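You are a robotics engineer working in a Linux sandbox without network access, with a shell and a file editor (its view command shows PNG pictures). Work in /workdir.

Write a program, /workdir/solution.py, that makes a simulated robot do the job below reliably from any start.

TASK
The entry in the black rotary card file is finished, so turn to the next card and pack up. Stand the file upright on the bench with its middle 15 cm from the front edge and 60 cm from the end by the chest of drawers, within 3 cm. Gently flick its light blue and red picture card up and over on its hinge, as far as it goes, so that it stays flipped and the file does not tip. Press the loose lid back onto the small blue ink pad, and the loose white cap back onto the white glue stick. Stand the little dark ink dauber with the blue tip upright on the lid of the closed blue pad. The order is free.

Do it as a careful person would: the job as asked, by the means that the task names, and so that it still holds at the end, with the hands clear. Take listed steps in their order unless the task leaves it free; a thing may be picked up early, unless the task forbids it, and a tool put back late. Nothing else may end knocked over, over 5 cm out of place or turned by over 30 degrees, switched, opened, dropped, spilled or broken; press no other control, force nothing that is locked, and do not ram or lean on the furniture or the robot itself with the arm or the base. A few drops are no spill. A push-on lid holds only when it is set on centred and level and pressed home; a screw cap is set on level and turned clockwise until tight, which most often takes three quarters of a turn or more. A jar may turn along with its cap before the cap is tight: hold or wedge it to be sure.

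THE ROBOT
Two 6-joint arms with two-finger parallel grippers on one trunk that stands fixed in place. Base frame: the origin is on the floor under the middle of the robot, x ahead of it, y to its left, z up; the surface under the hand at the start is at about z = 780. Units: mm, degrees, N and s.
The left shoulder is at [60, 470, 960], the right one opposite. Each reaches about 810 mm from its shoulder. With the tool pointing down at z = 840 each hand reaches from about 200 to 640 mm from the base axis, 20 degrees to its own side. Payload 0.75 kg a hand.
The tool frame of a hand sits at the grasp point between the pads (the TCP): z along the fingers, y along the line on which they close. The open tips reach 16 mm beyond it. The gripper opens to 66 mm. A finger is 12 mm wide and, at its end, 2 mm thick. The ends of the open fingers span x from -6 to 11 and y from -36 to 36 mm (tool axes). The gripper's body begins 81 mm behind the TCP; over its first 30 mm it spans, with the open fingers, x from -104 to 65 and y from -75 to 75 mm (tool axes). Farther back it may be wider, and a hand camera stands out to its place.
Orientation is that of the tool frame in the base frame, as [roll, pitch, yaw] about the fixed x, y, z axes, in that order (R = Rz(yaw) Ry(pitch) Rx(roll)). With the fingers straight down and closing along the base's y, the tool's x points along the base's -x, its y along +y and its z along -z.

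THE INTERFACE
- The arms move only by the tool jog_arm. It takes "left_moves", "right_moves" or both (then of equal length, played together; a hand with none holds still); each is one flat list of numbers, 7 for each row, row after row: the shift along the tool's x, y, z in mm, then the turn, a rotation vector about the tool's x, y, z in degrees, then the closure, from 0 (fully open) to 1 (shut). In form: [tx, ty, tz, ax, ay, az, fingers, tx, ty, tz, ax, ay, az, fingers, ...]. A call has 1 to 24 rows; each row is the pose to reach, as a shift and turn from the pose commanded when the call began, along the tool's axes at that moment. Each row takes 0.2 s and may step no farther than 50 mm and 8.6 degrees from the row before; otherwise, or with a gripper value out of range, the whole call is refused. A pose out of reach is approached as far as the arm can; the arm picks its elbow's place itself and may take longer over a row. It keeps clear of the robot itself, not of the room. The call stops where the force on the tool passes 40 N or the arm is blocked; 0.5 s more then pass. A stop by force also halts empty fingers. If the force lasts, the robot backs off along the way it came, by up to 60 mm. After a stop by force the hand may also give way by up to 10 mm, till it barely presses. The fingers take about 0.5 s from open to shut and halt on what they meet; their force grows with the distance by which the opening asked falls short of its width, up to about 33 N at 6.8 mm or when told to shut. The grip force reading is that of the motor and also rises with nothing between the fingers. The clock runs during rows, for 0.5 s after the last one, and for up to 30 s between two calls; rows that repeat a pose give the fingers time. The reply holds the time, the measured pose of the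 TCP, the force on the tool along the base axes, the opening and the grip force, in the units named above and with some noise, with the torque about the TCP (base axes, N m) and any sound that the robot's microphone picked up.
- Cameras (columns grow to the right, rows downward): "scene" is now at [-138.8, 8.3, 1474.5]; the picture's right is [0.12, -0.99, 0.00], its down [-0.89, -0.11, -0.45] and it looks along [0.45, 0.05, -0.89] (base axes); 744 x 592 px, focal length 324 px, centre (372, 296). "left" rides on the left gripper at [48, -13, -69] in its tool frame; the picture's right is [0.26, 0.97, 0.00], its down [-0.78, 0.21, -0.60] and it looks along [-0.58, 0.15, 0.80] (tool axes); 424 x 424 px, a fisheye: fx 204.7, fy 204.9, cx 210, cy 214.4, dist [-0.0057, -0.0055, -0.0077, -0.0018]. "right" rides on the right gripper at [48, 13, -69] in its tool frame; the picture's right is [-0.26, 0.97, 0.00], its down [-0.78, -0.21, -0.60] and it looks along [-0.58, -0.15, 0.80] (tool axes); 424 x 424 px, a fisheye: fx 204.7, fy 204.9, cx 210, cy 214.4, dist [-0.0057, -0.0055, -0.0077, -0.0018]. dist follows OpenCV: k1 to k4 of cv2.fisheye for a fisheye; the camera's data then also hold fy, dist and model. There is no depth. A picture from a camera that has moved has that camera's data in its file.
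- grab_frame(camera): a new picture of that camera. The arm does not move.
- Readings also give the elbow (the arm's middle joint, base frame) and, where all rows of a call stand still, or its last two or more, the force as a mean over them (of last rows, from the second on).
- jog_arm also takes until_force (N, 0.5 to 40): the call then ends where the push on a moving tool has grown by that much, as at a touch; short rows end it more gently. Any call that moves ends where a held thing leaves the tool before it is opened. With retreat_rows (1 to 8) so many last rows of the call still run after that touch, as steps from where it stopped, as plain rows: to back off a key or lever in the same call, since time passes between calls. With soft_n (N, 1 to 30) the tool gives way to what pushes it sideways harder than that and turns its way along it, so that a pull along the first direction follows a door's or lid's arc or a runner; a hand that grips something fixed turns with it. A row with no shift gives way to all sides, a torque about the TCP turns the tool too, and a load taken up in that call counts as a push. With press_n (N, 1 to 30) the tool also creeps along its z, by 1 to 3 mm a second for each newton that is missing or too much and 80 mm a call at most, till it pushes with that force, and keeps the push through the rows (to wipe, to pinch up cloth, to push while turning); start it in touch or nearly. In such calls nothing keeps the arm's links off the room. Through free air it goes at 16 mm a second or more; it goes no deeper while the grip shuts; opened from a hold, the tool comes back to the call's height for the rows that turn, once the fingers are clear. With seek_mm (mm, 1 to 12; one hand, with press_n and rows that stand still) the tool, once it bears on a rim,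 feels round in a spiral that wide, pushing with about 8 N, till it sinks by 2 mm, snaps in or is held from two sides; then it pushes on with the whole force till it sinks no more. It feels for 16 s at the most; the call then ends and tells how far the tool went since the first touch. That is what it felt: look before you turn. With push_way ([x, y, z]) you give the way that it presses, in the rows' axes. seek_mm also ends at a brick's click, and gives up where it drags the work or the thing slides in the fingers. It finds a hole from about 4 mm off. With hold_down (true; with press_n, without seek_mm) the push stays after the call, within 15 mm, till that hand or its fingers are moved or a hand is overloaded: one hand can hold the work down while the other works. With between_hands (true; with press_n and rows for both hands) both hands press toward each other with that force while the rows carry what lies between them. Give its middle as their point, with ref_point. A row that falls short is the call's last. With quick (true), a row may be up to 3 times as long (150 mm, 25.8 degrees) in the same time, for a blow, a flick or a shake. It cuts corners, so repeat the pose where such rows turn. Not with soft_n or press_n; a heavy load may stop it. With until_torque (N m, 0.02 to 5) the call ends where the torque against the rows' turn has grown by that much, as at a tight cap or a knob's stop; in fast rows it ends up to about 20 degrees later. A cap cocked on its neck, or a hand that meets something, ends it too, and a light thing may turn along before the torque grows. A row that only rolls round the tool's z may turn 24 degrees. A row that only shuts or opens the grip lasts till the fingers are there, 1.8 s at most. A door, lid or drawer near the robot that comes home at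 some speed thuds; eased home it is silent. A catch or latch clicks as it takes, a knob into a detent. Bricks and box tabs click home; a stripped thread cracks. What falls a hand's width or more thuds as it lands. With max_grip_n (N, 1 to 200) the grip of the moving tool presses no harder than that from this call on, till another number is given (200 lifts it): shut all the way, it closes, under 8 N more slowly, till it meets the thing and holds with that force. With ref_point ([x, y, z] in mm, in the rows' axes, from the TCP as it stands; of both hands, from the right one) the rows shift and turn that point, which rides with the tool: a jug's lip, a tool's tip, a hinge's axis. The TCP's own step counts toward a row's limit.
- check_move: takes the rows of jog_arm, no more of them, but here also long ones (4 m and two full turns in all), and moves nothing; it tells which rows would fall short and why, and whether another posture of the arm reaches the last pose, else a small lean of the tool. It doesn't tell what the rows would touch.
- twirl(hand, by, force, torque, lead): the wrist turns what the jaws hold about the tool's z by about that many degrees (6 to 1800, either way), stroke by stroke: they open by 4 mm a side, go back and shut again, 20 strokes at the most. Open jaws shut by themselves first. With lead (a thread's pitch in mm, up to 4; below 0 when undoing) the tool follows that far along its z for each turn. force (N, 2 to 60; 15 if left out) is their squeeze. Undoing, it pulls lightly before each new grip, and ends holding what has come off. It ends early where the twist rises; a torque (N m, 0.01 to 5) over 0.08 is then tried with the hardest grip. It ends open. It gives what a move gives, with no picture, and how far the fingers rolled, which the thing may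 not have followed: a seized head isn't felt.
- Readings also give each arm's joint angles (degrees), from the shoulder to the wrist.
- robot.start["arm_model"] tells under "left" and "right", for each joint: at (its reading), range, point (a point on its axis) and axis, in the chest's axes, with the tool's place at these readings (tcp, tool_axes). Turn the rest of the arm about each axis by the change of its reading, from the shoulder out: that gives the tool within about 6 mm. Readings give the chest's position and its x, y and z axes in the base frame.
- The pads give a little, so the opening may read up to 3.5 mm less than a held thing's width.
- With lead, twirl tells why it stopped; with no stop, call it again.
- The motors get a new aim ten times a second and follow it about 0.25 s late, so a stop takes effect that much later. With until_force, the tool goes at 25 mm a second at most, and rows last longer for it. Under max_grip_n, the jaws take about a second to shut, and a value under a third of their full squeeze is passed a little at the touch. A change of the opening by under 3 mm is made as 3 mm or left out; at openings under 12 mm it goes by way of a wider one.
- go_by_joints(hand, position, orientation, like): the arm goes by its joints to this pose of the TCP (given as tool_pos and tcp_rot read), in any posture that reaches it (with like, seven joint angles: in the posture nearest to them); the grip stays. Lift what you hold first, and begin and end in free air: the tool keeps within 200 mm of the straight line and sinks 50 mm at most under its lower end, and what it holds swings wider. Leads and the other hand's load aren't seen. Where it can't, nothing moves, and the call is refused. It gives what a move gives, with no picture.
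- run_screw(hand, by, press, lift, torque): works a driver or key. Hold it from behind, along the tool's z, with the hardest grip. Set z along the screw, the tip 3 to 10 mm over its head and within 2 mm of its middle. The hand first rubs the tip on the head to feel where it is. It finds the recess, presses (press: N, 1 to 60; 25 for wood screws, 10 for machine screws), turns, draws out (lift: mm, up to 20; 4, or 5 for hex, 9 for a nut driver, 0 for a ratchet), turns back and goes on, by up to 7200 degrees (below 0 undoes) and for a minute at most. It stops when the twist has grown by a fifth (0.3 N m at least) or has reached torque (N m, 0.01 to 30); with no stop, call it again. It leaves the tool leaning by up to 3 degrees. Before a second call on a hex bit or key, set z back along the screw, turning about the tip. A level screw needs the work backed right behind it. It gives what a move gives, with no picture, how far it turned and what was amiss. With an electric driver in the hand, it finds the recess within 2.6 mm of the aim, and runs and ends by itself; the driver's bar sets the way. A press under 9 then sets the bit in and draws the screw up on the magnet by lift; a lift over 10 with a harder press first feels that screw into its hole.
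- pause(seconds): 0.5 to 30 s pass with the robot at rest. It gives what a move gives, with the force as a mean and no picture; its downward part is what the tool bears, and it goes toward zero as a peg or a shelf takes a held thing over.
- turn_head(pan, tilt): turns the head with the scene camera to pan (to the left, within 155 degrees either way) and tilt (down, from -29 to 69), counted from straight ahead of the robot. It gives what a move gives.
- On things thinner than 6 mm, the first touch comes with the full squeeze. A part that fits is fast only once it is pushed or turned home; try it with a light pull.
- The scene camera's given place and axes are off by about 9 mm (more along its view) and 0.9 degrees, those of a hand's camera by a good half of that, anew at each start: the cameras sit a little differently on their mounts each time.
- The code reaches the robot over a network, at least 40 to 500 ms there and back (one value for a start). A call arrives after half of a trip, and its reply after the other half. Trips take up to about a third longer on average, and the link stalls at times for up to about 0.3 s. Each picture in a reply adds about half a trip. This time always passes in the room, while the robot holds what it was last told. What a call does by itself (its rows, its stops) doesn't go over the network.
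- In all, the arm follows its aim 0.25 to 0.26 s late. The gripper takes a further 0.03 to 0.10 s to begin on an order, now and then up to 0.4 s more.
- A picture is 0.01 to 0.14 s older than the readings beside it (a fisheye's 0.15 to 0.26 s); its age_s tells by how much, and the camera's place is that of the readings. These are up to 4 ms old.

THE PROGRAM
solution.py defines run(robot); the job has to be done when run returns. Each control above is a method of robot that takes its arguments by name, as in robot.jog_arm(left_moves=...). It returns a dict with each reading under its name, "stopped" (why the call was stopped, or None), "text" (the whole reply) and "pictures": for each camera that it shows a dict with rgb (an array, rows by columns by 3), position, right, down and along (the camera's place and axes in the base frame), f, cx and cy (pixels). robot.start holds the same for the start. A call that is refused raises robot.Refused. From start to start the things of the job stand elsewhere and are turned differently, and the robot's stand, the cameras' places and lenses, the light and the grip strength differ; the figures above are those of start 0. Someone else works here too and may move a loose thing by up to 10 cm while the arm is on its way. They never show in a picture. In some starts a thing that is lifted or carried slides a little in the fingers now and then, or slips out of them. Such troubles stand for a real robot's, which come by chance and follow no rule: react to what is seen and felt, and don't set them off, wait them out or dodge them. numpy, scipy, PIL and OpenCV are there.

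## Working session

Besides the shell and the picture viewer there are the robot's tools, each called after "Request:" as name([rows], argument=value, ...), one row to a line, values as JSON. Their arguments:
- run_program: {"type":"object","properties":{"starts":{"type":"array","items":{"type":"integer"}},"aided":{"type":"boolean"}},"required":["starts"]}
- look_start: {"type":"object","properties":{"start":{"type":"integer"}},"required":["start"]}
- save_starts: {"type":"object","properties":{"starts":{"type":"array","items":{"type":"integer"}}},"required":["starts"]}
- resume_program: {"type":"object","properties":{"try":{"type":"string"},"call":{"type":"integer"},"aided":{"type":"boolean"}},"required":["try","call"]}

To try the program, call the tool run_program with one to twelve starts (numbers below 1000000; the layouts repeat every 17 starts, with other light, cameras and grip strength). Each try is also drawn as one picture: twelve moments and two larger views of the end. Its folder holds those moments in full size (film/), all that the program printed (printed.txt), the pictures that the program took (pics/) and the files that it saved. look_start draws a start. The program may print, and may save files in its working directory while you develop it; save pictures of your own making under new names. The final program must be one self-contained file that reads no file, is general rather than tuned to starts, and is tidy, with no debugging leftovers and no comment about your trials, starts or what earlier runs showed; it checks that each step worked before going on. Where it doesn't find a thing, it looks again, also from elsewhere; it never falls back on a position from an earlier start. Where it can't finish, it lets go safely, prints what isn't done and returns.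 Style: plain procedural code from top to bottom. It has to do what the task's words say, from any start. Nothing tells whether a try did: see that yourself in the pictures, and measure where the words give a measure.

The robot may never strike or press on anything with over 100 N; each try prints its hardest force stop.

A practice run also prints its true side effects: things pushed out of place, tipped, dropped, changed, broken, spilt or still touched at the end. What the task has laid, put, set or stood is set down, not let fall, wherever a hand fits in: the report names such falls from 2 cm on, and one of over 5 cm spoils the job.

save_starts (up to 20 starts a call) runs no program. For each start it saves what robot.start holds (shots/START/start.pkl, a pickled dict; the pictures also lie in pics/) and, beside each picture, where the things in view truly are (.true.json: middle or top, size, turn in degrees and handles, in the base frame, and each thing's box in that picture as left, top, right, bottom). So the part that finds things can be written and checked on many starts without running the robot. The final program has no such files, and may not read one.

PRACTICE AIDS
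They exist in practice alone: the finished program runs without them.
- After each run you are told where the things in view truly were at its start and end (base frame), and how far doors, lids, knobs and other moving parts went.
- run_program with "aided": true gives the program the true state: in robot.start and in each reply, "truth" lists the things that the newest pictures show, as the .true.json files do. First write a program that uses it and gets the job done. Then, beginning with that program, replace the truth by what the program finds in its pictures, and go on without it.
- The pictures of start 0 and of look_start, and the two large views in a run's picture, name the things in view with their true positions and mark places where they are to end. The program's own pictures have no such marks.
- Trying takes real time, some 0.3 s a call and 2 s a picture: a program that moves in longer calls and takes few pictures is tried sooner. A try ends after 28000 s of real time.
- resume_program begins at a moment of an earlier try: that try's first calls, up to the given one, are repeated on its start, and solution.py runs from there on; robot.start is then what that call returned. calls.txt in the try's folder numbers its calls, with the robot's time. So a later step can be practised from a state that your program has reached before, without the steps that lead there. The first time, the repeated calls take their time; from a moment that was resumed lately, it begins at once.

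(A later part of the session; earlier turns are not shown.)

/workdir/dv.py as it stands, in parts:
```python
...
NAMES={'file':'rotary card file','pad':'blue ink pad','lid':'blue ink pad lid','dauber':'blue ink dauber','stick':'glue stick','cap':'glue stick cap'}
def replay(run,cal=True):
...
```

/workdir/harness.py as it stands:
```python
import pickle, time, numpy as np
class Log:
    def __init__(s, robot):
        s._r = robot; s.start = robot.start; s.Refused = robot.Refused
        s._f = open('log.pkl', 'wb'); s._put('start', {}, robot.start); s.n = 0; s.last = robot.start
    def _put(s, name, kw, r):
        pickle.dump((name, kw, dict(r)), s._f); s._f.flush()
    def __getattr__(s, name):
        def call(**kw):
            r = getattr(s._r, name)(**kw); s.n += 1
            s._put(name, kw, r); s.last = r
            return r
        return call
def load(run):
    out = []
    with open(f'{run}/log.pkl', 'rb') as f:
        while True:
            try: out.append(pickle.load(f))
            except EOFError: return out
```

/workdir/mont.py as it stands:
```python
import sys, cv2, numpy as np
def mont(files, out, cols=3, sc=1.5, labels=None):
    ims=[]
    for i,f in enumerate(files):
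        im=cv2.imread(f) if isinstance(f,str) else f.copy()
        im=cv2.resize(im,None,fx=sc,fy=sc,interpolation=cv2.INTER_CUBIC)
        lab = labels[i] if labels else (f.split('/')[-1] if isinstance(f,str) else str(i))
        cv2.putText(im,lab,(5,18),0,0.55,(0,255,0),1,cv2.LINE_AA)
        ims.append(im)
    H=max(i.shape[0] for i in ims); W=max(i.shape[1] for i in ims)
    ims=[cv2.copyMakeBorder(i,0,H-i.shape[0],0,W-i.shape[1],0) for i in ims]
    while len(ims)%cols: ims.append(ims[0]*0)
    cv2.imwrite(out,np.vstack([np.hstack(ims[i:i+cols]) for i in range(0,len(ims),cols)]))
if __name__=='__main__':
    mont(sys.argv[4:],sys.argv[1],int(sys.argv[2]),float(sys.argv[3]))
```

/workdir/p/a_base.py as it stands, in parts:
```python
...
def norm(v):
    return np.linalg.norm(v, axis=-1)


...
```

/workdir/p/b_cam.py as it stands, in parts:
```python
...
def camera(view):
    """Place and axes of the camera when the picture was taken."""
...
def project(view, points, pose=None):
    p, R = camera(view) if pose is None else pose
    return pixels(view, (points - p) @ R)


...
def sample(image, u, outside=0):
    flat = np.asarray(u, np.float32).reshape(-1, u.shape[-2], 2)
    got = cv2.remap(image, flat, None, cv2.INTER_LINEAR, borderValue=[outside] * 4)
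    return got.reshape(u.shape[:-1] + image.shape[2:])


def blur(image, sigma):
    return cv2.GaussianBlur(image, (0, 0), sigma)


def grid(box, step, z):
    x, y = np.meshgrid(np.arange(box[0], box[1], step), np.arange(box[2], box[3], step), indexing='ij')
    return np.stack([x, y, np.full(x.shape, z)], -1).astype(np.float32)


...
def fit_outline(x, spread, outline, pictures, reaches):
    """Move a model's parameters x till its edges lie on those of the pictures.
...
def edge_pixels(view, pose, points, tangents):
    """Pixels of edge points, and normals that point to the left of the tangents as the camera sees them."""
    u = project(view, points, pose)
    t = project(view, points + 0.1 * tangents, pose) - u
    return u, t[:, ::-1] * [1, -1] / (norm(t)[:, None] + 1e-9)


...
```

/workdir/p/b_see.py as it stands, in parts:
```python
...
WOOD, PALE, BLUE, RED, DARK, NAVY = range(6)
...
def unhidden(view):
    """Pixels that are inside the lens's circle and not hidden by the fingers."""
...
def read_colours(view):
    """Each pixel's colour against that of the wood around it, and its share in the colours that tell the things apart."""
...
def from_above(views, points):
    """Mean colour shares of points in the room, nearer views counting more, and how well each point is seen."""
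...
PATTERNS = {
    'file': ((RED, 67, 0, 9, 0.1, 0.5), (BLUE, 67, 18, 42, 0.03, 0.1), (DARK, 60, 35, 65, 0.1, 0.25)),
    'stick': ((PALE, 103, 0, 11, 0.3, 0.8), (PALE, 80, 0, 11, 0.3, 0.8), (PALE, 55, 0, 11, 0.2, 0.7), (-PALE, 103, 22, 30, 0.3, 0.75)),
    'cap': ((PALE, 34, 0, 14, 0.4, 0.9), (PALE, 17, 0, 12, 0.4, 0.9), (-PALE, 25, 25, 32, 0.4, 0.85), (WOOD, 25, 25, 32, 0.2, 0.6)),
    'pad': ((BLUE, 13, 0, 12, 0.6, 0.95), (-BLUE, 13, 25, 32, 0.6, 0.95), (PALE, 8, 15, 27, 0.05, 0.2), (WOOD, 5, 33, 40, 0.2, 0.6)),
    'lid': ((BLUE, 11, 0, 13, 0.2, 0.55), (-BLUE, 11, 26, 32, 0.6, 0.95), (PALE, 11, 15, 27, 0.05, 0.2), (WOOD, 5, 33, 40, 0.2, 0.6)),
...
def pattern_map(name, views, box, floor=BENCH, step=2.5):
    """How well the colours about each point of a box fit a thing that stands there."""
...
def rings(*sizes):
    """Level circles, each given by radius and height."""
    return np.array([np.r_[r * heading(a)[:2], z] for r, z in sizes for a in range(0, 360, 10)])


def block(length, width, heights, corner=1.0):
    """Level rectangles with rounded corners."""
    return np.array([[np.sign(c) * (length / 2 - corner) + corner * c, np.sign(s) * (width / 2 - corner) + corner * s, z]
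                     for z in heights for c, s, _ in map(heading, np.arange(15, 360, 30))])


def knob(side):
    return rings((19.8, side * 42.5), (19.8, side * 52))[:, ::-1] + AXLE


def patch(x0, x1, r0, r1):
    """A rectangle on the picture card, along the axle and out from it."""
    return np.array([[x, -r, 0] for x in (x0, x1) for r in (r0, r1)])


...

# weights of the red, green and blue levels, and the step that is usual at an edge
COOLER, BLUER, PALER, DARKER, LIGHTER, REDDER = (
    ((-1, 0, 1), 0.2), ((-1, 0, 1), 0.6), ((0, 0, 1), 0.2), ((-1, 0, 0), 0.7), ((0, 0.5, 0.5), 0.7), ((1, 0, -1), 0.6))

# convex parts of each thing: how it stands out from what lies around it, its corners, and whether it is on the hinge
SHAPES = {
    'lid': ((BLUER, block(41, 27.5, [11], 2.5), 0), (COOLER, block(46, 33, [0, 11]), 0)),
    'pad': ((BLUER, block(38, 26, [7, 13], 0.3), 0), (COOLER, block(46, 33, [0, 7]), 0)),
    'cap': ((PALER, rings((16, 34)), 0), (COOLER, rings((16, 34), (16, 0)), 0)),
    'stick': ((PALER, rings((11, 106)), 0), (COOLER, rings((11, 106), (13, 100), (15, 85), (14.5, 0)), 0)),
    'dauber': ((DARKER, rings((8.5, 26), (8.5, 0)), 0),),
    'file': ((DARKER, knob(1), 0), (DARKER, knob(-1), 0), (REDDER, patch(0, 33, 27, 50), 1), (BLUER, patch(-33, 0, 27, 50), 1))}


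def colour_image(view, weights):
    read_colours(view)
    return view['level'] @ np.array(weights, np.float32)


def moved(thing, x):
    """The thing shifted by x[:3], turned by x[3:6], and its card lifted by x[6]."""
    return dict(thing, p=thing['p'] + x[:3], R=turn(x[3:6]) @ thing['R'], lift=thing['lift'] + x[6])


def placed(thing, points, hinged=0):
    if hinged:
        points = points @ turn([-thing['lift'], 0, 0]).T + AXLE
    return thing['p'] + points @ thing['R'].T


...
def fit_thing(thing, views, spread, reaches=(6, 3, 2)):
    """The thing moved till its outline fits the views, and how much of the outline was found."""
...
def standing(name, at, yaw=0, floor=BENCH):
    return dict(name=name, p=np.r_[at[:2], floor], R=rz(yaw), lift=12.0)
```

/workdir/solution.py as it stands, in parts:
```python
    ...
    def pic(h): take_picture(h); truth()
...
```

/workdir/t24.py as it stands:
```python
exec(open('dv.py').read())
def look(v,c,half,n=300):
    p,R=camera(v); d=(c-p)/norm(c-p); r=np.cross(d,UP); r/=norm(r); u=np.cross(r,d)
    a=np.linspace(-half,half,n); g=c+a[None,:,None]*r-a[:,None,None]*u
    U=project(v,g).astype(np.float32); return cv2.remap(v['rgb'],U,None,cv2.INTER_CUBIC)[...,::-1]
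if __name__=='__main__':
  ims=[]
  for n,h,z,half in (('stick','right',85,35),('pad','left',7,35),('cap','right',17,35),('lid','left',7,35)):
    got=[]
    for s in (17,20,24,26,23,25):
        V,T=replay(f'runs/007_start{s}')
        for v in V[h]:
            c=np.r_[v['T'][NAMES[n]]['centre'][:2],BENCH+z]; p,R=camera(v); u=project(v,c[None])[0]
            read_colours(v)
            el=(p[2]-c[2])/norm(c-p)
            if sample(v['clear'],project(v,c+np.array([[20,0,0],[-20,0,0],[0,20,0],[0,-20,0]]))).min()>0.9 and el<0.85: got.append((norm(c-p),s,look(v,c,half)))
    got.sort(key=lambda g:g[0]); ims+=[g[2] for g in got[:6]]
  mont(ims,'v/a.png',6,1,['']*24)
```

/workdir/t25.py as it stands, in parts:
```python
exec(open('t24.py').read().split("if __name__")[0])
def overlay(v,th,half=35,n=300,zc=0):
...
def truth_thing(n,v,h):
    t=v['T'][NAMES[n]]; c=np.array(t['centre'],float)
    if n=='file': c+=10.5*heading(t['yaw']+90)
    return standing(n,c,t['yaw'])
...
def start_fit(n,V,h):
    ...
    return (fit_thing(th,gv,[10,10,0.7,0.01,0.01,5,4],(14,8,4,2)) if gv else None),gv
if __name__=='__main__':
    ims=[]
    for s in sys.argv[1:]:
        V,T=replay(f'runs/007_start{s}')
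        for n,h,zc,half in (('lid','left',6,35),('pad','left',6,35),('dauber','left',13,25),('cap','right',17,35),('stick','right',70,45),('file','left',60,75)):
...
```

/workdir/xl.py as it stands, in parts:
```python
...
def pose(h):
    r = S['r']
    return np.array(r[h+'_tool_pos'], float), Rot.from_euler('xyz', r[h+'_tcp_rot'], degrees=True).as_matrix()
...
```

View /workdir/v/a.png

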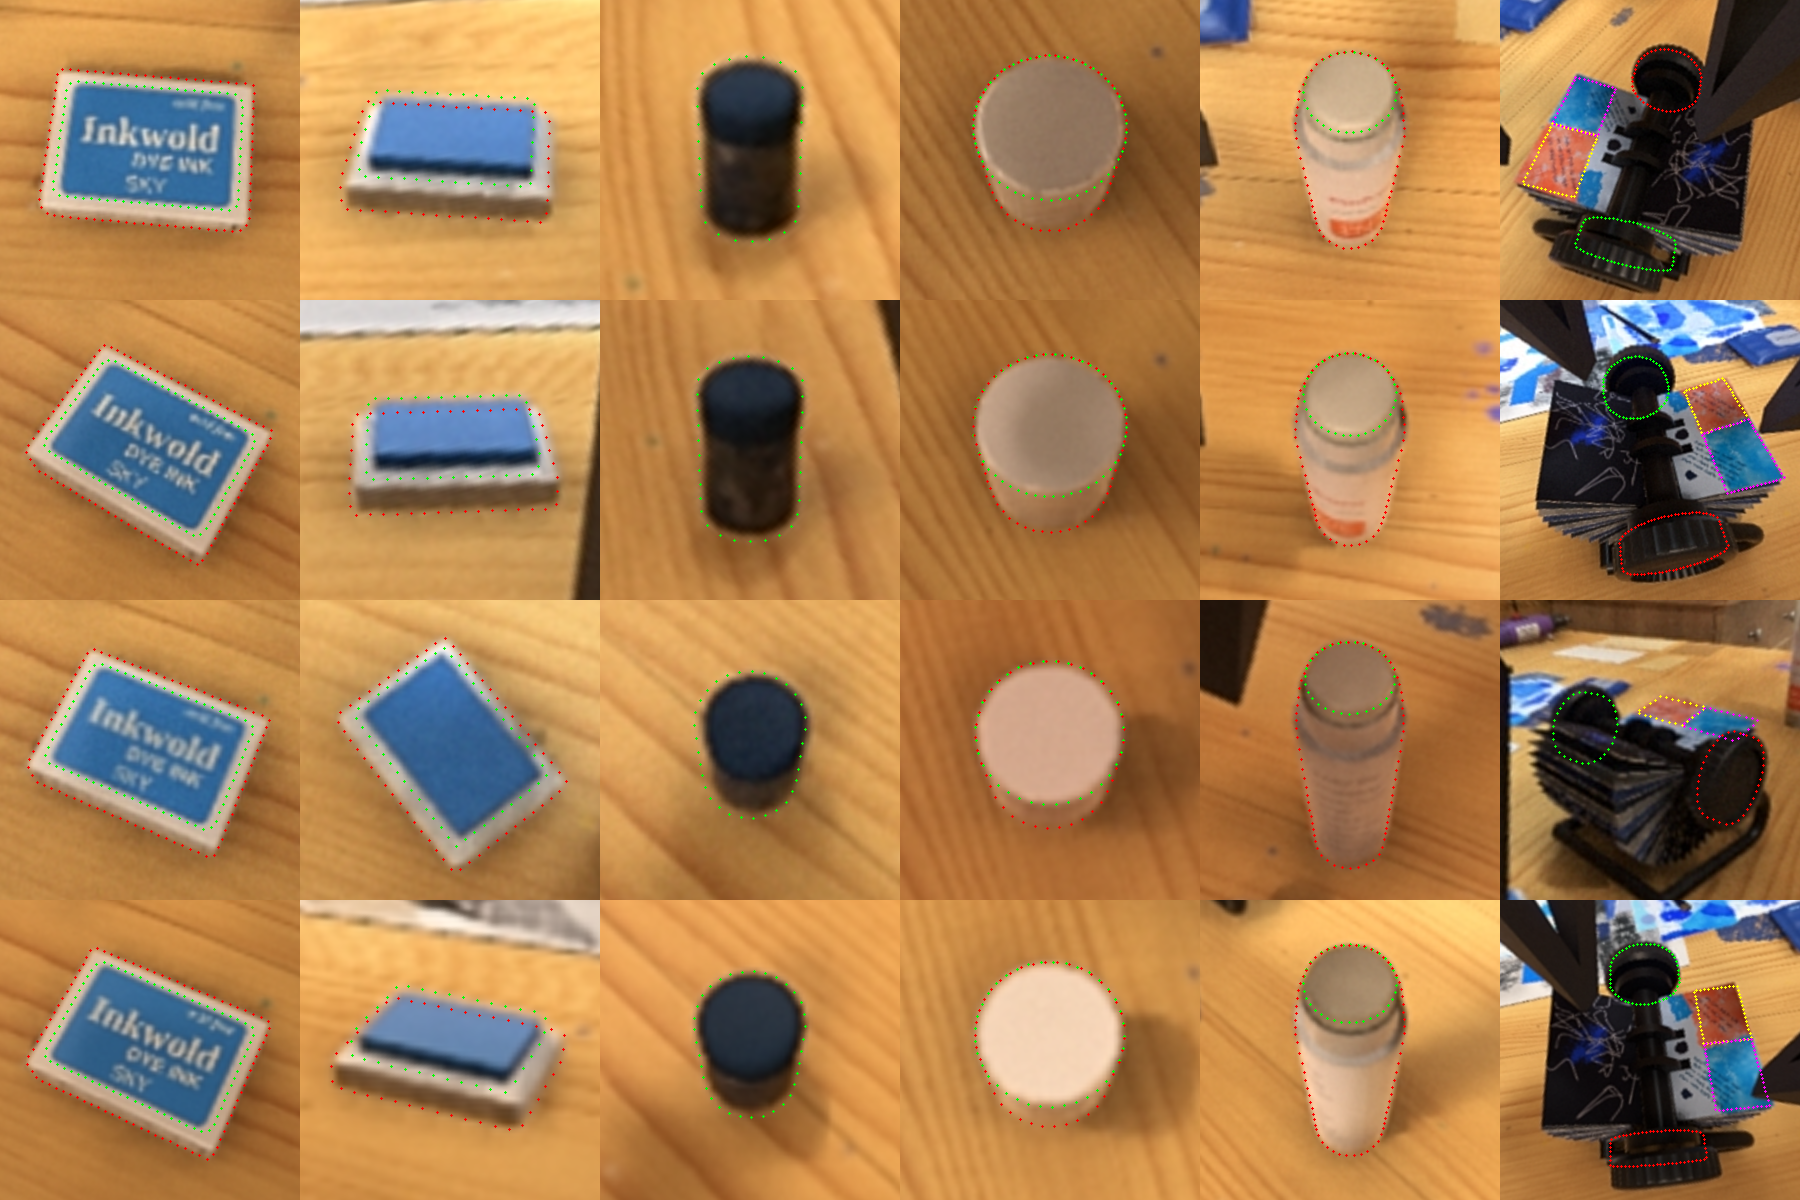

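```bash
cd /workdir; cat > t26.py <<'E'
exec(open('t25.py').read().split("if __name__")[0])
def knob2(side,r,a,b,z): return rings((r, side*a), (r, side*b))[:, ::-1] + [0,0,z]
MODELS={
 'lid':(lambda d:((BLUER, block(d[0],d[1],[d[2]],2.5),0),(COOLER,block(d[3],d[4],[0,d[2]]),0)),[39,25.5,11,45.5,32.5]),
 'pad':(lambda d:((BLUER, block(d[0],d[1],[d[2],d[3]],0.3),0),(COOLER,np.vstack([block(d[4],d[5],[0,d[6]]),block(d[0],d[1],[d[3]],0.3)]),0)),[37,24,8,12.5,45,32,7]),
 'cap':(lambda d:((PALER,rings((d[0],d[1])),0),(COOLER,rings((d[0],d[1]),(d[2],0)),0)),[16,34,16]),
 'stick':(lambda d:((PALER,rings((d[0],d[1])),0),(COOLER,rings((d[0],d[1]),(d[2],100),(d[3],85),(d[4],0)),0)),[11,105.5,13,15,14.5]),
 'dauber':(lambda d:((DARKER,rings((d[0],d[1]),(d[0],18),(d[2],0)),0),),[8.2,25.5,8]),
 'file':(lambda d:((DARKER,knob2(1,*d[:4]),0),(DARKER,knob2(-1,*d[:4]),0),(REDDER,patch(d[4],d[5],d[6],d[7]),1),(BLUER,patch(d[8],d[4],d[9],d[7]),1)),[20.5,45,54,60,0,32,27,49,-32,28])}
def fit_dims(th,views,model,d0,spread,reaches=(4,3,2,2)):
    pictures=[dict(view=v,pose=camera(v),image=colour_image(v,w),rise=r,clear=v['clear'],k=k) for v in views for k,((w,r),*_) in enumerate(model(d0))]
    cache={}
    def outline(x,pic,used):
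        key=x[7:].tobytes()
        if key not in cache: cache[key]=model(x[7:])
        now=moved(th,x); _,corners,hg=cache[key][pic['k']]; v=pic['view']
        if used is None:
            u=project(v,placed(now,corners,hg),pic['pose']); hull=cv2.convexHull(u.astype(np.float32),clockwise=False,returnPoints=False).ravel(); nx=np.roll(hull,-1)
            length=np.r_[0,np.cumsum(norm(u[nx]-u[hull])+1e-6)]; n=int(np.clip(length[-1]/3,12,90)); at=(np.arange(n)+.5)/n*length[-1]; k=np.searchsorted(length,at)-1
            used=hull[k],nx[k],((at-length[k])/np.diff(length)[k])[:,None]
        a,b,t=used; P=placed(now,corners,hg); way=P[b]-P[a]
        u,nn=edge_pixels(v,pic['pose'],P[a]+way*t,way/(norm(way)[:,None]+1e-9)); return u,-nn,used
    x,H,share=fit_outline(np.r_[np.zeros(7),d0],np.r_[spread,np.full(len(d0),2.0)],outline,pictures,reaches)
    return x,share
if __name__=='__main__':
  D={}
  for s in sys.argv[1:]:
    V,T=replay(f'runs/007_start{s}')
    for n,(model,d0) in MODELS.items():
        h='right' if n in('cap','stick') else 'left'
        SHAPES[n]=model(np.array(d0,float))
        th,gv=start_fit(n,V,h)
        if len(gv)<2: continue
        th['p'][2]=BENCH
        x,share=fit_dims(th,gv,model,np.array(d0,float),[2,2,0.2,.01,.01,3,3]); D.setdefault(n,[]).append(np.r_[x[7:],th['lift']+x[6],share])
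  for n,d in D.items(): print(n,len(d),np.median(d,0),'\n     sd',np.std(d,0))
E
python t26.py 17 18 19 20 21 22 >a.txt & python t26.py 23 24 25 26 27 28 > b.txt; wait; cat a.txt b.txt
```

```text
Traceback (most recent call last):
Traceback (most recent call last):
  File "/workdir/t26.py", line 1, in <module>
    exec(open('t25.py').read().split("if __name__")[0])
    ~~~~^^^^^^^^^^^^^^^^^^^^^^^^^^^^^^^^^^^^^^^^^^^^^^^
  File "<string>", line 1
    exec(open('t24.py').read().split("
                                     ^
SyntaxError: unterminated string literal (detected at line 1)
  File "/workdir/t26.py", line 1, in <module>
    exec(open('t25.py').read().split("if __name__")[0])
    ~~~~^^^^^^^^^^^^^^^^^^^^^^^^^^^^^^^^^^^^^^^^^^^^^^^
  File "<string>", line 1
    exec(open('t24.py').read().split("
                                     ^
SyntaxError: unterminated string literal (detected at line 1)
```

```bash
cd /workdir; python - <<'E'
a=open('t24.py').read().split("\nif __name__")[0].split('\n',1)[1]
b=open('t25.py').read().split("\nif __name__")[0].split('\n',1)[1]
open('dv.py','a').write(a+'\n'+b+'\n')
s=open('t26.py').read().split('\n',1)[1]; open('t26.py','w').write("exec(open('dv.py').read())\n"+s)
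s=open('t25.py').read().split("\nif __name__")[1]; open('t25.py','w').write("exec(open('dv.py').read())\nif __name__"+s)
E
python t26.py 17 18 19 20 21 22 >a.txt & python t26.py 23 24 25 26 27 28 > b.txt; wait; cat a.txt b.txt
```

```text
lid 6 [ 36.93  25.61  10.40  46.45  33.33  12.00   0.99] 
     sd [ 0.24  0.28  0.31  0.27  0.15  0.00  0.01]
pad 6 [ 35.73  22.77   9.45  12.31  45.98  32.86   6.69  12.00   0.90] 
     sd [ 0.18  0.22  0.29  0.26  0.12  0.24  0.35  0.00  0.05]
cap 6 [ 15.75  33.95  15.76  12.00   0.96] 
     sd [ 0.09  0.76  0.09  0.00  0.02]
stick 6 [  10.61  105.38   12.33   15.29   14.93   12.00    0.78] 
     sd [ 0.19  0.48  0.32  0.10  0.29  0.00  0.08]
dauber 6 [  7.79  24.39   7.39  12.00   0.97] 
     sd [ 0.17  0.28  0.24  0.00  0.02]
file 4 [ 20.66  46.04  55.66  59.34   0.29  32.21  25.05  49.84 -33.03  27.90  12.20   0.48] 
     sd [ 0.82  1.27  1.16  0.97  1.49  0.65  0.48  0.48  1.16  0.34  1.85  0.03]
cap 6 [ 15.89  33.16  15.76  12.00   0.96] 
     sd [ 0.09  0.52  0.10  0.00  0.01]
stick 6 [  10.71  105.76   12.53   15.57   15.20   12.00    0.80] 
     sd [ 0.06  0.27  0.24  0.04  0.33  0.00  0.04]
lid 5 [ 36.90  25.58  10.17  46.48  33.39  12.00   0.99] 
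     sd [ 0.13  0.15  0.35  0.09  0.13  0.00  0.03]
pad 5 [ 35.65  22.58   9.46  12.55  45.94  33.25   6.91  12.00   0.89] 
     sd [ 0.17  0.19  0.26  0.30  0.15  0.34  0.23  0.00  0.04]
dauber 5 [  7.74  24.10   7.13  12.00   0.96] 
     sd [ 0.10  0.57  0.32  0.00  0.01]
file 4 [ 20.27  46.26  56.93  60.48  -0.07  33.23  24.88  49.52 -32.65  27.54  12.45   0.58] 
     sd [ 0.21  0.20  0.40  0.64  0.52  0.42  0.28  0.40  0.46  0.47  1.32  0.02]
```

```bash
cd /workdir; python - <<'E'
s=open('p/b_see.py').read()
s=s.replace("rings((19.8, side * 42.5), (19.8, side * 52))","rings((20.4, side * 46.2), (20.4, side * 56.7))")
a=s.index("# weights of the red"); b=s.index("def colour_image")
s=s[:a]+'''# weights of the red, green and blue levels, and the step that is usual at an edge
COOLER, BLUER, PALER, DARKER, REDDER = (
    ((-1, 0, 1), 0.2), ((-1, 0, 1), 0.6), ((0, 0, 1), 0.2), ((-1, 0, 0), 0.7), ((1, -1, 0), 0.25))

# convex parts of each thing: how it stands out from what lies around it, its corners, and whether it is on the hinge
FELT = block(35.7, 22.7, [9.5, 12.4], 0.3)
SHAPES = {
    'lid': ((BLUER, block(36.9, 25.6, [10.3], 2.5), 0), (COOLER, block(46.4, 33.3, [0, 10.3]), 0)),
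    'pad': ((BLUER, FELT, 0), (COOLER, np.vstack([FELT, block(46, 33, [0, 6.8])]), 0)),
    'cap': ((PALER, rings((15.8, 33.5)), 0), (COOLER, rings((15.8, 33.5), (15.8, 0)), 0)),
    'stick': ((PALER, rings((10.7, 105.6)), 0), (COOLER, rings((10.7, 105.6), (12.4, 100), (15.4, 85), (15, 0)), 0)),
    'dauber': ((DARKER, rings((7.8, 24.3), (7.8, 18), (7.3, 0)), 0),),
    'file': ((DARKER, knob(1), 0), (DARKER, knob(-1), 0), (REDDER, patch(0, 33, 25, 49.7), 1), (BLUER, patch(-32.8, 0, 27.7, 49.7), 1))}

# points of each thing and the colour that shows there
PAINT = {
    'lid': ((BLUE, block(31, 20, [10.3], 3)), (PALE, block(42, 29.5, [10.3], 9))),
    'pad': ((BLUE, block(30, 17, [12.4], 3)), (PALE, block(42, 29, [7], 9))),
    'cap': ((PALE, rings((5, 33.5), (12, 33.5))),),
    'stick': ((PALE, rings((7, 105.6), (7, 80), (7, 50))),),
    'dauber': ((DARK, rings((4, 24), (4, 12))),),
    'file': ((RED, block(20, 14, [68], 5) + [16, -37, 0]), (BLUE, block(20, 12, [68], 5) + [-16, -38, 0]), (DARK, block(100, 6, [66], 3)))}


'''+s[b:]
s+='''

def corners_of(thing):
    return np.vstack([placed(thing, corners, hinged) for _, corners, hinged in SHAPES[thing['name']]])


def best_views(thing, views, most=3):
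    """The views that show the thing largest, from above and unhidden."""
    corners, rated = corners_of(thing), []
    for view in views:
        read_colours(view)
        d = camera(view)[0] - corners.mean(0)
        clear = sample(view['clear'], project(view, corners)).mean()
        if clear > 0.6 and d[2] > 0.45 * norm(d):
            rated.append((clear ** 2 * view['f'] * d[2] / (d @ d), view))
    rated.sort(key=lambda r: -r[0])
    return [view for rate, view in rated[:most] if rate > 0.5 * rated[0][0]]


def paint_fit(thing, views):
    """How well the thing's colours show at its pose."""
    fits = []
    for colour, points in PAINT[thing['name']]:
        shares, seen = from_above(views, placed(thing, points).astype(np.float32))
        fits.append(shares[seen > 0, colour].mean() if seen.any() else 0)
    return np.mean(fits)


def lettering(thing, view):
    """How much the blue face of the lid or pad is broken up by white letters."""
    points = placed(thing, grid([-13, 13.1, -7, 7.1], 1, 11))
    return np.diff(np.percentile(sample(colour_image(view, BLUER[0]), project(view, points)), [10, 85]))[0]


ON_BENCH = [10, 10, 0.5, 0.01, 0.01, 6, 3]


def search(name, views, box, floor=BENCH, tries=6):
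    """The best fit of a thing that stands within a box, or None."""
    score, points = pattern_map(name, views, box, floor)
    score, best = blur(score.astype(np.float32), 1), None
    for _ in range(tries):
        at = points[np.unravel_index(score.argmax(), score.shape)]
        if score.max() < 0.2:
            break
        score[norm(points - at) < 20] = 0
        spot = np.array([16, -37, 0]) * (name == 'file')
        guesses = [standing(name, at - rz(yaw) @ spot, yaw, floor) for yaw in range(0, TURNS.get(name, 1), 10)]
        use = best_views(guesses[0], views)
        if use:
            thing = fit_thing(max(guesses, key=lambda t: paint_fit(t, use)), use, ON_BENCH, (10, 6, 3, 2))
            thing['rate'] = thing['share'] * paint_fit(thing, use)
            thing['letters'] = lettering(thing, use[0])
            if name in ('lid', 'pad') and (thing['letters'] > 0.4) != (name == 'lid'):
                continue
            if best is None or thing['rate'] > best['rate']:
                best = thing
    return best


TURNS = {'file': 360, 'lid': 180, 'pad': 180}
'''
open('p/b_see.py','w').write(s)
E
cat > t27.py <<'E'
exec(open('dv.py').read())
for s in sys.argv[1:]:
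    V,T=replay(f'runs/007_start{s}'); ox,oy=W['o']; t=time.time()
    for h,vs in (('scene',V['scene']),('left',V['left'][:7]),('right',V['right'][:7])):
        out=''
        for n in PATTERNS:
            box=[250+ox,660+ox,-530+oy if h!='left' else -250,560+oy if h!='right' else 350]
            th=search(n,vs,box); c=truth_thing(n,vs[-1],h)['p']
            if th is None: out+=f' {n} -----'; continue
            e=norm(th['p']-c)
            out+=f" {n} {'' if e<40 else 'XX'}{th['share']:.2f}/{th['rate']:.2f}"+(f"/{th['letters']:.2f}" if n in('lid','pad') else '')
        print(s,h[0],out)
print(round(time.time()-t,1))
E
python t27.py 17 18 19 20 21 22 >a.txt & python t27.py 23 24 25 26 27 28 > b.txt; wait; cat a.txt b.txt | sort -s -k2,2
```

```text
14.4
14.7
17 l  file 0.57/0.54 stick XX0.25/0.25 cap 0.79/0.79 pad 0.82/0.78/0.04 lid 0.97/0.88/0.72 dauber 0.98/0.68
18 l  file ----- stick 0.71/0.71 cap 0.82/0.82 pad 0.89/0.87/0.04 lid 0.75/0.70/0.55 dauber 0.90/0.89
19 l  file 0.45/0.40 stick 0.82/0.82 cap 0.79/0.79 pad 0.84/0.80/0.04 lid 0.97/0.89/0.68 dauber 0.96/0.84
20 l  file 0.56/0.50 stick XX0.17/0.12 cap 0.88/0.88 pad 0.77/0.69/0.03 lid 0.96/0.89/0.64 dauber 0.98/0.74
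21 l  file 0.67/0.64 stick 0.70/0.70 cap 0.87/0.87 pad 0.99/0.94/0.05 lid 0.93/0.85/0.62 dauber 1.00/0.94
22 l  file 0.45/0.44 stick XX0.21/0.16 cap 0.83/0.83 pad 0.75/0.70/0.03 lid 0.99/0.88/0.60 dauber 1.00/0.94
23 l  file 0.79/0.75 stick XX0.29/0.29 cap 0.79/0.79 pad 0.86/0.79/0.05 lid 0.96/0.89/0.70 dauber 1.00/0.84
24 l  file 0.64/0.58 stick 0.67/0.67 cap 0.89/0.89 pad 0.89/0.84/0.04 lid 0.89/0.84/0.60 dauber 1.00/0.84
25 l  file 0.55/0.54 stick XX0.24/0.18 cap 0.74/0.74 pad 0.85/0.79/0.05 lid 0.92/0.85/0.63 dauber 1.00/0.86
26 l  file 0.54/0.46 stick 0.86/0.85 cap 0.84/0.84 pad 0.80/0.76/0.04 lid 0.89/0.83/0.41 dauber 1.00/0.98
27 l  file 0.60/0.55 stick XX0.24/0.24 cap 0.85/0.85 pad 0.86/0.83/0.05 lid 0.97/0.89/0.68 dauber 1.00/0.85
28 l  file 0.55/0.51 stick XX0.17/0.13 cap 0.83/0.83 pad 0.88/0.85/0.05 lid 0.89/0.83/0.66 dauber 0.98/0.96
17 r  file 0.67/0.62 stick 0.90/0.90 cap 0.99/0.99 pad 0.64/0.45/0.25 lid XX0.24/0.13/0.97 dauber -----
18 r  file 0.56/0.53 stick 0.83/0.73 cap 1.00/1.00 pad XX0.54/0.39/0.28 lid 0.52/0.20/1.01 dauber -----
19 r  file 0.55/0.52 stick 0.67/0.66 cap 0.98/0.98 pad 0.73/0.51/0.31 lid 0.49/0.23/0.77 dauber -----
20 r  file 0.55/0.49 stick 0.82/0.82 cap 0.99/0.99 pad XX0.57/0.42/0.28 lid XX0.34/0.17/0.81 dauber -----
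21 r  file 0.57/0.54 stick 0.89/0.89 cap 0.98/0.98 pad XX0.50/0.36/0.24 lid XX0.25/0.09/0.98 dauber -----
22 r  file 0.65/0.62 stick 0.90/0.90 cap 0.98/0.98 pad XX0.61/0.45/0.37 lid XX0.22/0.03/1.41 dauber -----
23 r  file 0.65/0.62 stick 0.88/0.88 cap 0.98/0.98 pad 0.76/0.67/0.06 lid XX0.23/0.09/1.33 dauber -----
24 r  file 0.63/0.59 stick 0.94/0.94 cap 1.00/1.00 pad XX0.53/0.38/0.26 lid XX0.21/0.08/1.25 dauber -----
25 r  file 0.59/0.55 stick 0.75/0.75 cap 0.93/0.93 pad 0.79/0.63/0.09 lid XX0.21/0.09/0.60 dauber -----
26 r  file 0.56/0.44 stick 0.86/0.81 cap 1.00/1.00 pad XX0.49/0.35/0.22 lid 0.48/0.22/0.78 dauber -----
27 r  file 0.45/0.44 stick 0.82/0.82 cap 0.98/0.98 pad XX0.63/0.48/0.24 lid 0.52/0.23/0.75 dauber -----
28 r  file 0.47/0.43 stick 0.78/0.78 cap 0.98/0.98 pad XX0.53/0.39/0.24 lid XX0.24/0.08/1.37 dauber -----
17 s  file 0.75/0.72 stick 0.90/0.90 cap 1.00/1.00 pad 0.72/0.58/0.15 lid XX0.41/0.33/0.52 dauber 1.00/1.00
18 s  file 0.68/0.64 stick 0.85/0.85 cap 1.00/1.00 pad XX0.91/0.76/0.08 lid XX0.50/0.26/0.96 dauber XX1.00/0.99
19 s  file 0.59/0.53 stick 0.62/0.62 cap 1.00/1.00 pad 0.97/0.83/0.11 lid XX0.53/0.30/1.02 dauber 1.00/0.99
20 s  file 0.74/0.65 stick 0.86/0.86 cap 1.00/1.00 pad XX0.72/0.64/0.36 lid XX0.53/0.29/0.95 dauber 1.00/1.00
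21 s  file 0.74/0.73 stick 0.95/0.95 cap 0.93/0.93 pad 0.87/0.77/0.09 lid XX0.52/0.28/0.90 dauber 1.00/1.00
22 s  file 0.72/0.69 stick 0.90/0.90 cap 1.00/1.00 pad XX0.90/0.71/0.22 lid XX0.44/0.33/0.63 dauber -----
23 s  file 0.82/0.78 stick 0.94/0.94 cap 1.00/1.00 pad 0.93/0.78/0.22 lid XX0.56/0.36/0.72 dauber -----
24 s  file 0.71/0.64 stick 0.86/0.86 cap 1.00/1.00 pad 0.89/0.76/0.18 lid XX0.42/0.23/0.81 dauber 1.00/1.00
25 s  file 0.71/0.71 stick 0.90/0.90 cap 0.96/0.96 pad 0.72/0.65/0.11 lid XX0.53/0.31/0.71 dauber 1.00/1.00
26 s  file 0.65/0.58 stick 0.95/0.95 cap 1.00/1.00 pad XX0.81/0.61/0.35 lid XX0.43/0.25/1.12 dauber 1.00/1.00
27 s  file 0.67/0.60 stick 0.84/0.84 cap 1.00/1.00 pad 0.77/0.65/0.18 lid XX0.46/0.24/0.52 dauber 0.92/0.91
28 s  file 0.58/0.53 stick 0.93/0.93 cap 1.00/1.00 pad 0.90/0.77/0.10 lid XX0.36/0.15/0.79 dauber 1.00/1.00
```

```bash
cd /workdir; cat > t28.py <<'E'
exec(open('dv.py').read())
import json
im=np.full((3*330,6*330,3),255,np.uint8)
for s in range(17):
    T={}
    for f in glob.glob(f'shots/{s}/**/*.true.json',recursive=True):
        j=json.load(open(f)); j=j if isinstance(j,list) else j.get('things',j)
        for t in j: T[t['name']]=t
    o=np.array(T['bench front strip']['top'][:2])-[360,280]; g=o+[380,50]
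    print(s,o.astype(int),*[f"{n}({T[m]['centre'][0]:.0f},{T[m]['centre'][1]:.0f},{T[m]['yaw']:.0f}) g{norm(T[m]['centre'][:2]-g):.0f}" for n,m in NAMES.items() if n in('file','pad','stick','dauber') and m in T])
E
python t28.py
```

```text
0 [ 0  0] file(454,-18,103) g100 pad(528,213,83) g220 dauber(396,367,31) g317 stick(563,-268,-42) g367
1 [  0  50] file(422,6,-114) g103 pad(458,383,-103) g294 dauber(457,485,-96) g393 stick(514,-95,-175) g237
2 [ 0  0] file(566,-169,-87) g287 pad(520,233,-133) g230 dauber(325,281,46) g237 stick(480,-134,-105) g209
3 [ 50  50] file(567,73,-7) g140 pad(591,250,-85) g220 dauber(438,381,-175) g281 stick(492,-293,-100) g398
4 [  0  50] file(488,-3,-153) g149 pad(410,362,39) g264 dauber(445,425,-101) g331 stick(466,-153,-77) g267
5 [ 50   0] file(555,-102,120) g197 pad(579,260,-165) g257 dauber(516,346,-127) g308 stick(528,-221,-118) g288
6 [ 0  0] file(458,-100,0) g169 pad(473,116,95) g114 dauber(364,306,-86) g256 stick(499,-312,123) g381
7 [  0  50] file(478,98,-18) g98 pad(510,202,61) g165 dauber(436,371,-22) g277 stick(441,-133,-164) g241
8 [  0  50] file(436,-25,134) g137 pad(499,188,66) g148 dauber(448,390,44) g298 stick(498,-304,-40) g421
9 [   0  100] file(528,132,-4) g149 pad(538,378,91) g277 dauber(435,441,6) g296 stick(441,-19,150) g180
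10 [ 0  0] file(473,23,-30) g97 pad(531,189,23) g205 dauber(364,293,79) g244 stick(512,-350,177) g421
11 [ 0  0] file(543,-97,-23) g219 pad(555,280,-175) g289 dauber(463,366,-8) g327 stick(436,-322,-105) g376
12 [ 0  0] file(512,8,67) g139 pad(458,201,-77) g170 dauber(402,319,-59) g270 stick(583,-163,96) g294
13 [  0  50] file(535,-38,110) g208 pad(535,148,76) g162 dauber(375,374,-82) g274 stick(516,-162,55) g295
14 [ 0  0] file(539,70,-84) g160 pad(538,184,21) g207 dauber(478,278,91) g248 stick(471,-178,-151) g245
15 [ 0  0] file(474,-66,-134) g149 pad(511,158,-143) g170 dauber(354,225,142) g177 stick(463,-243,-77) g305
16 [ 50   0] file(500,-54,171) g125 pad(577,196,136) g207 dauber(490,316,38) g273 stick(604,-299,117) g390
```

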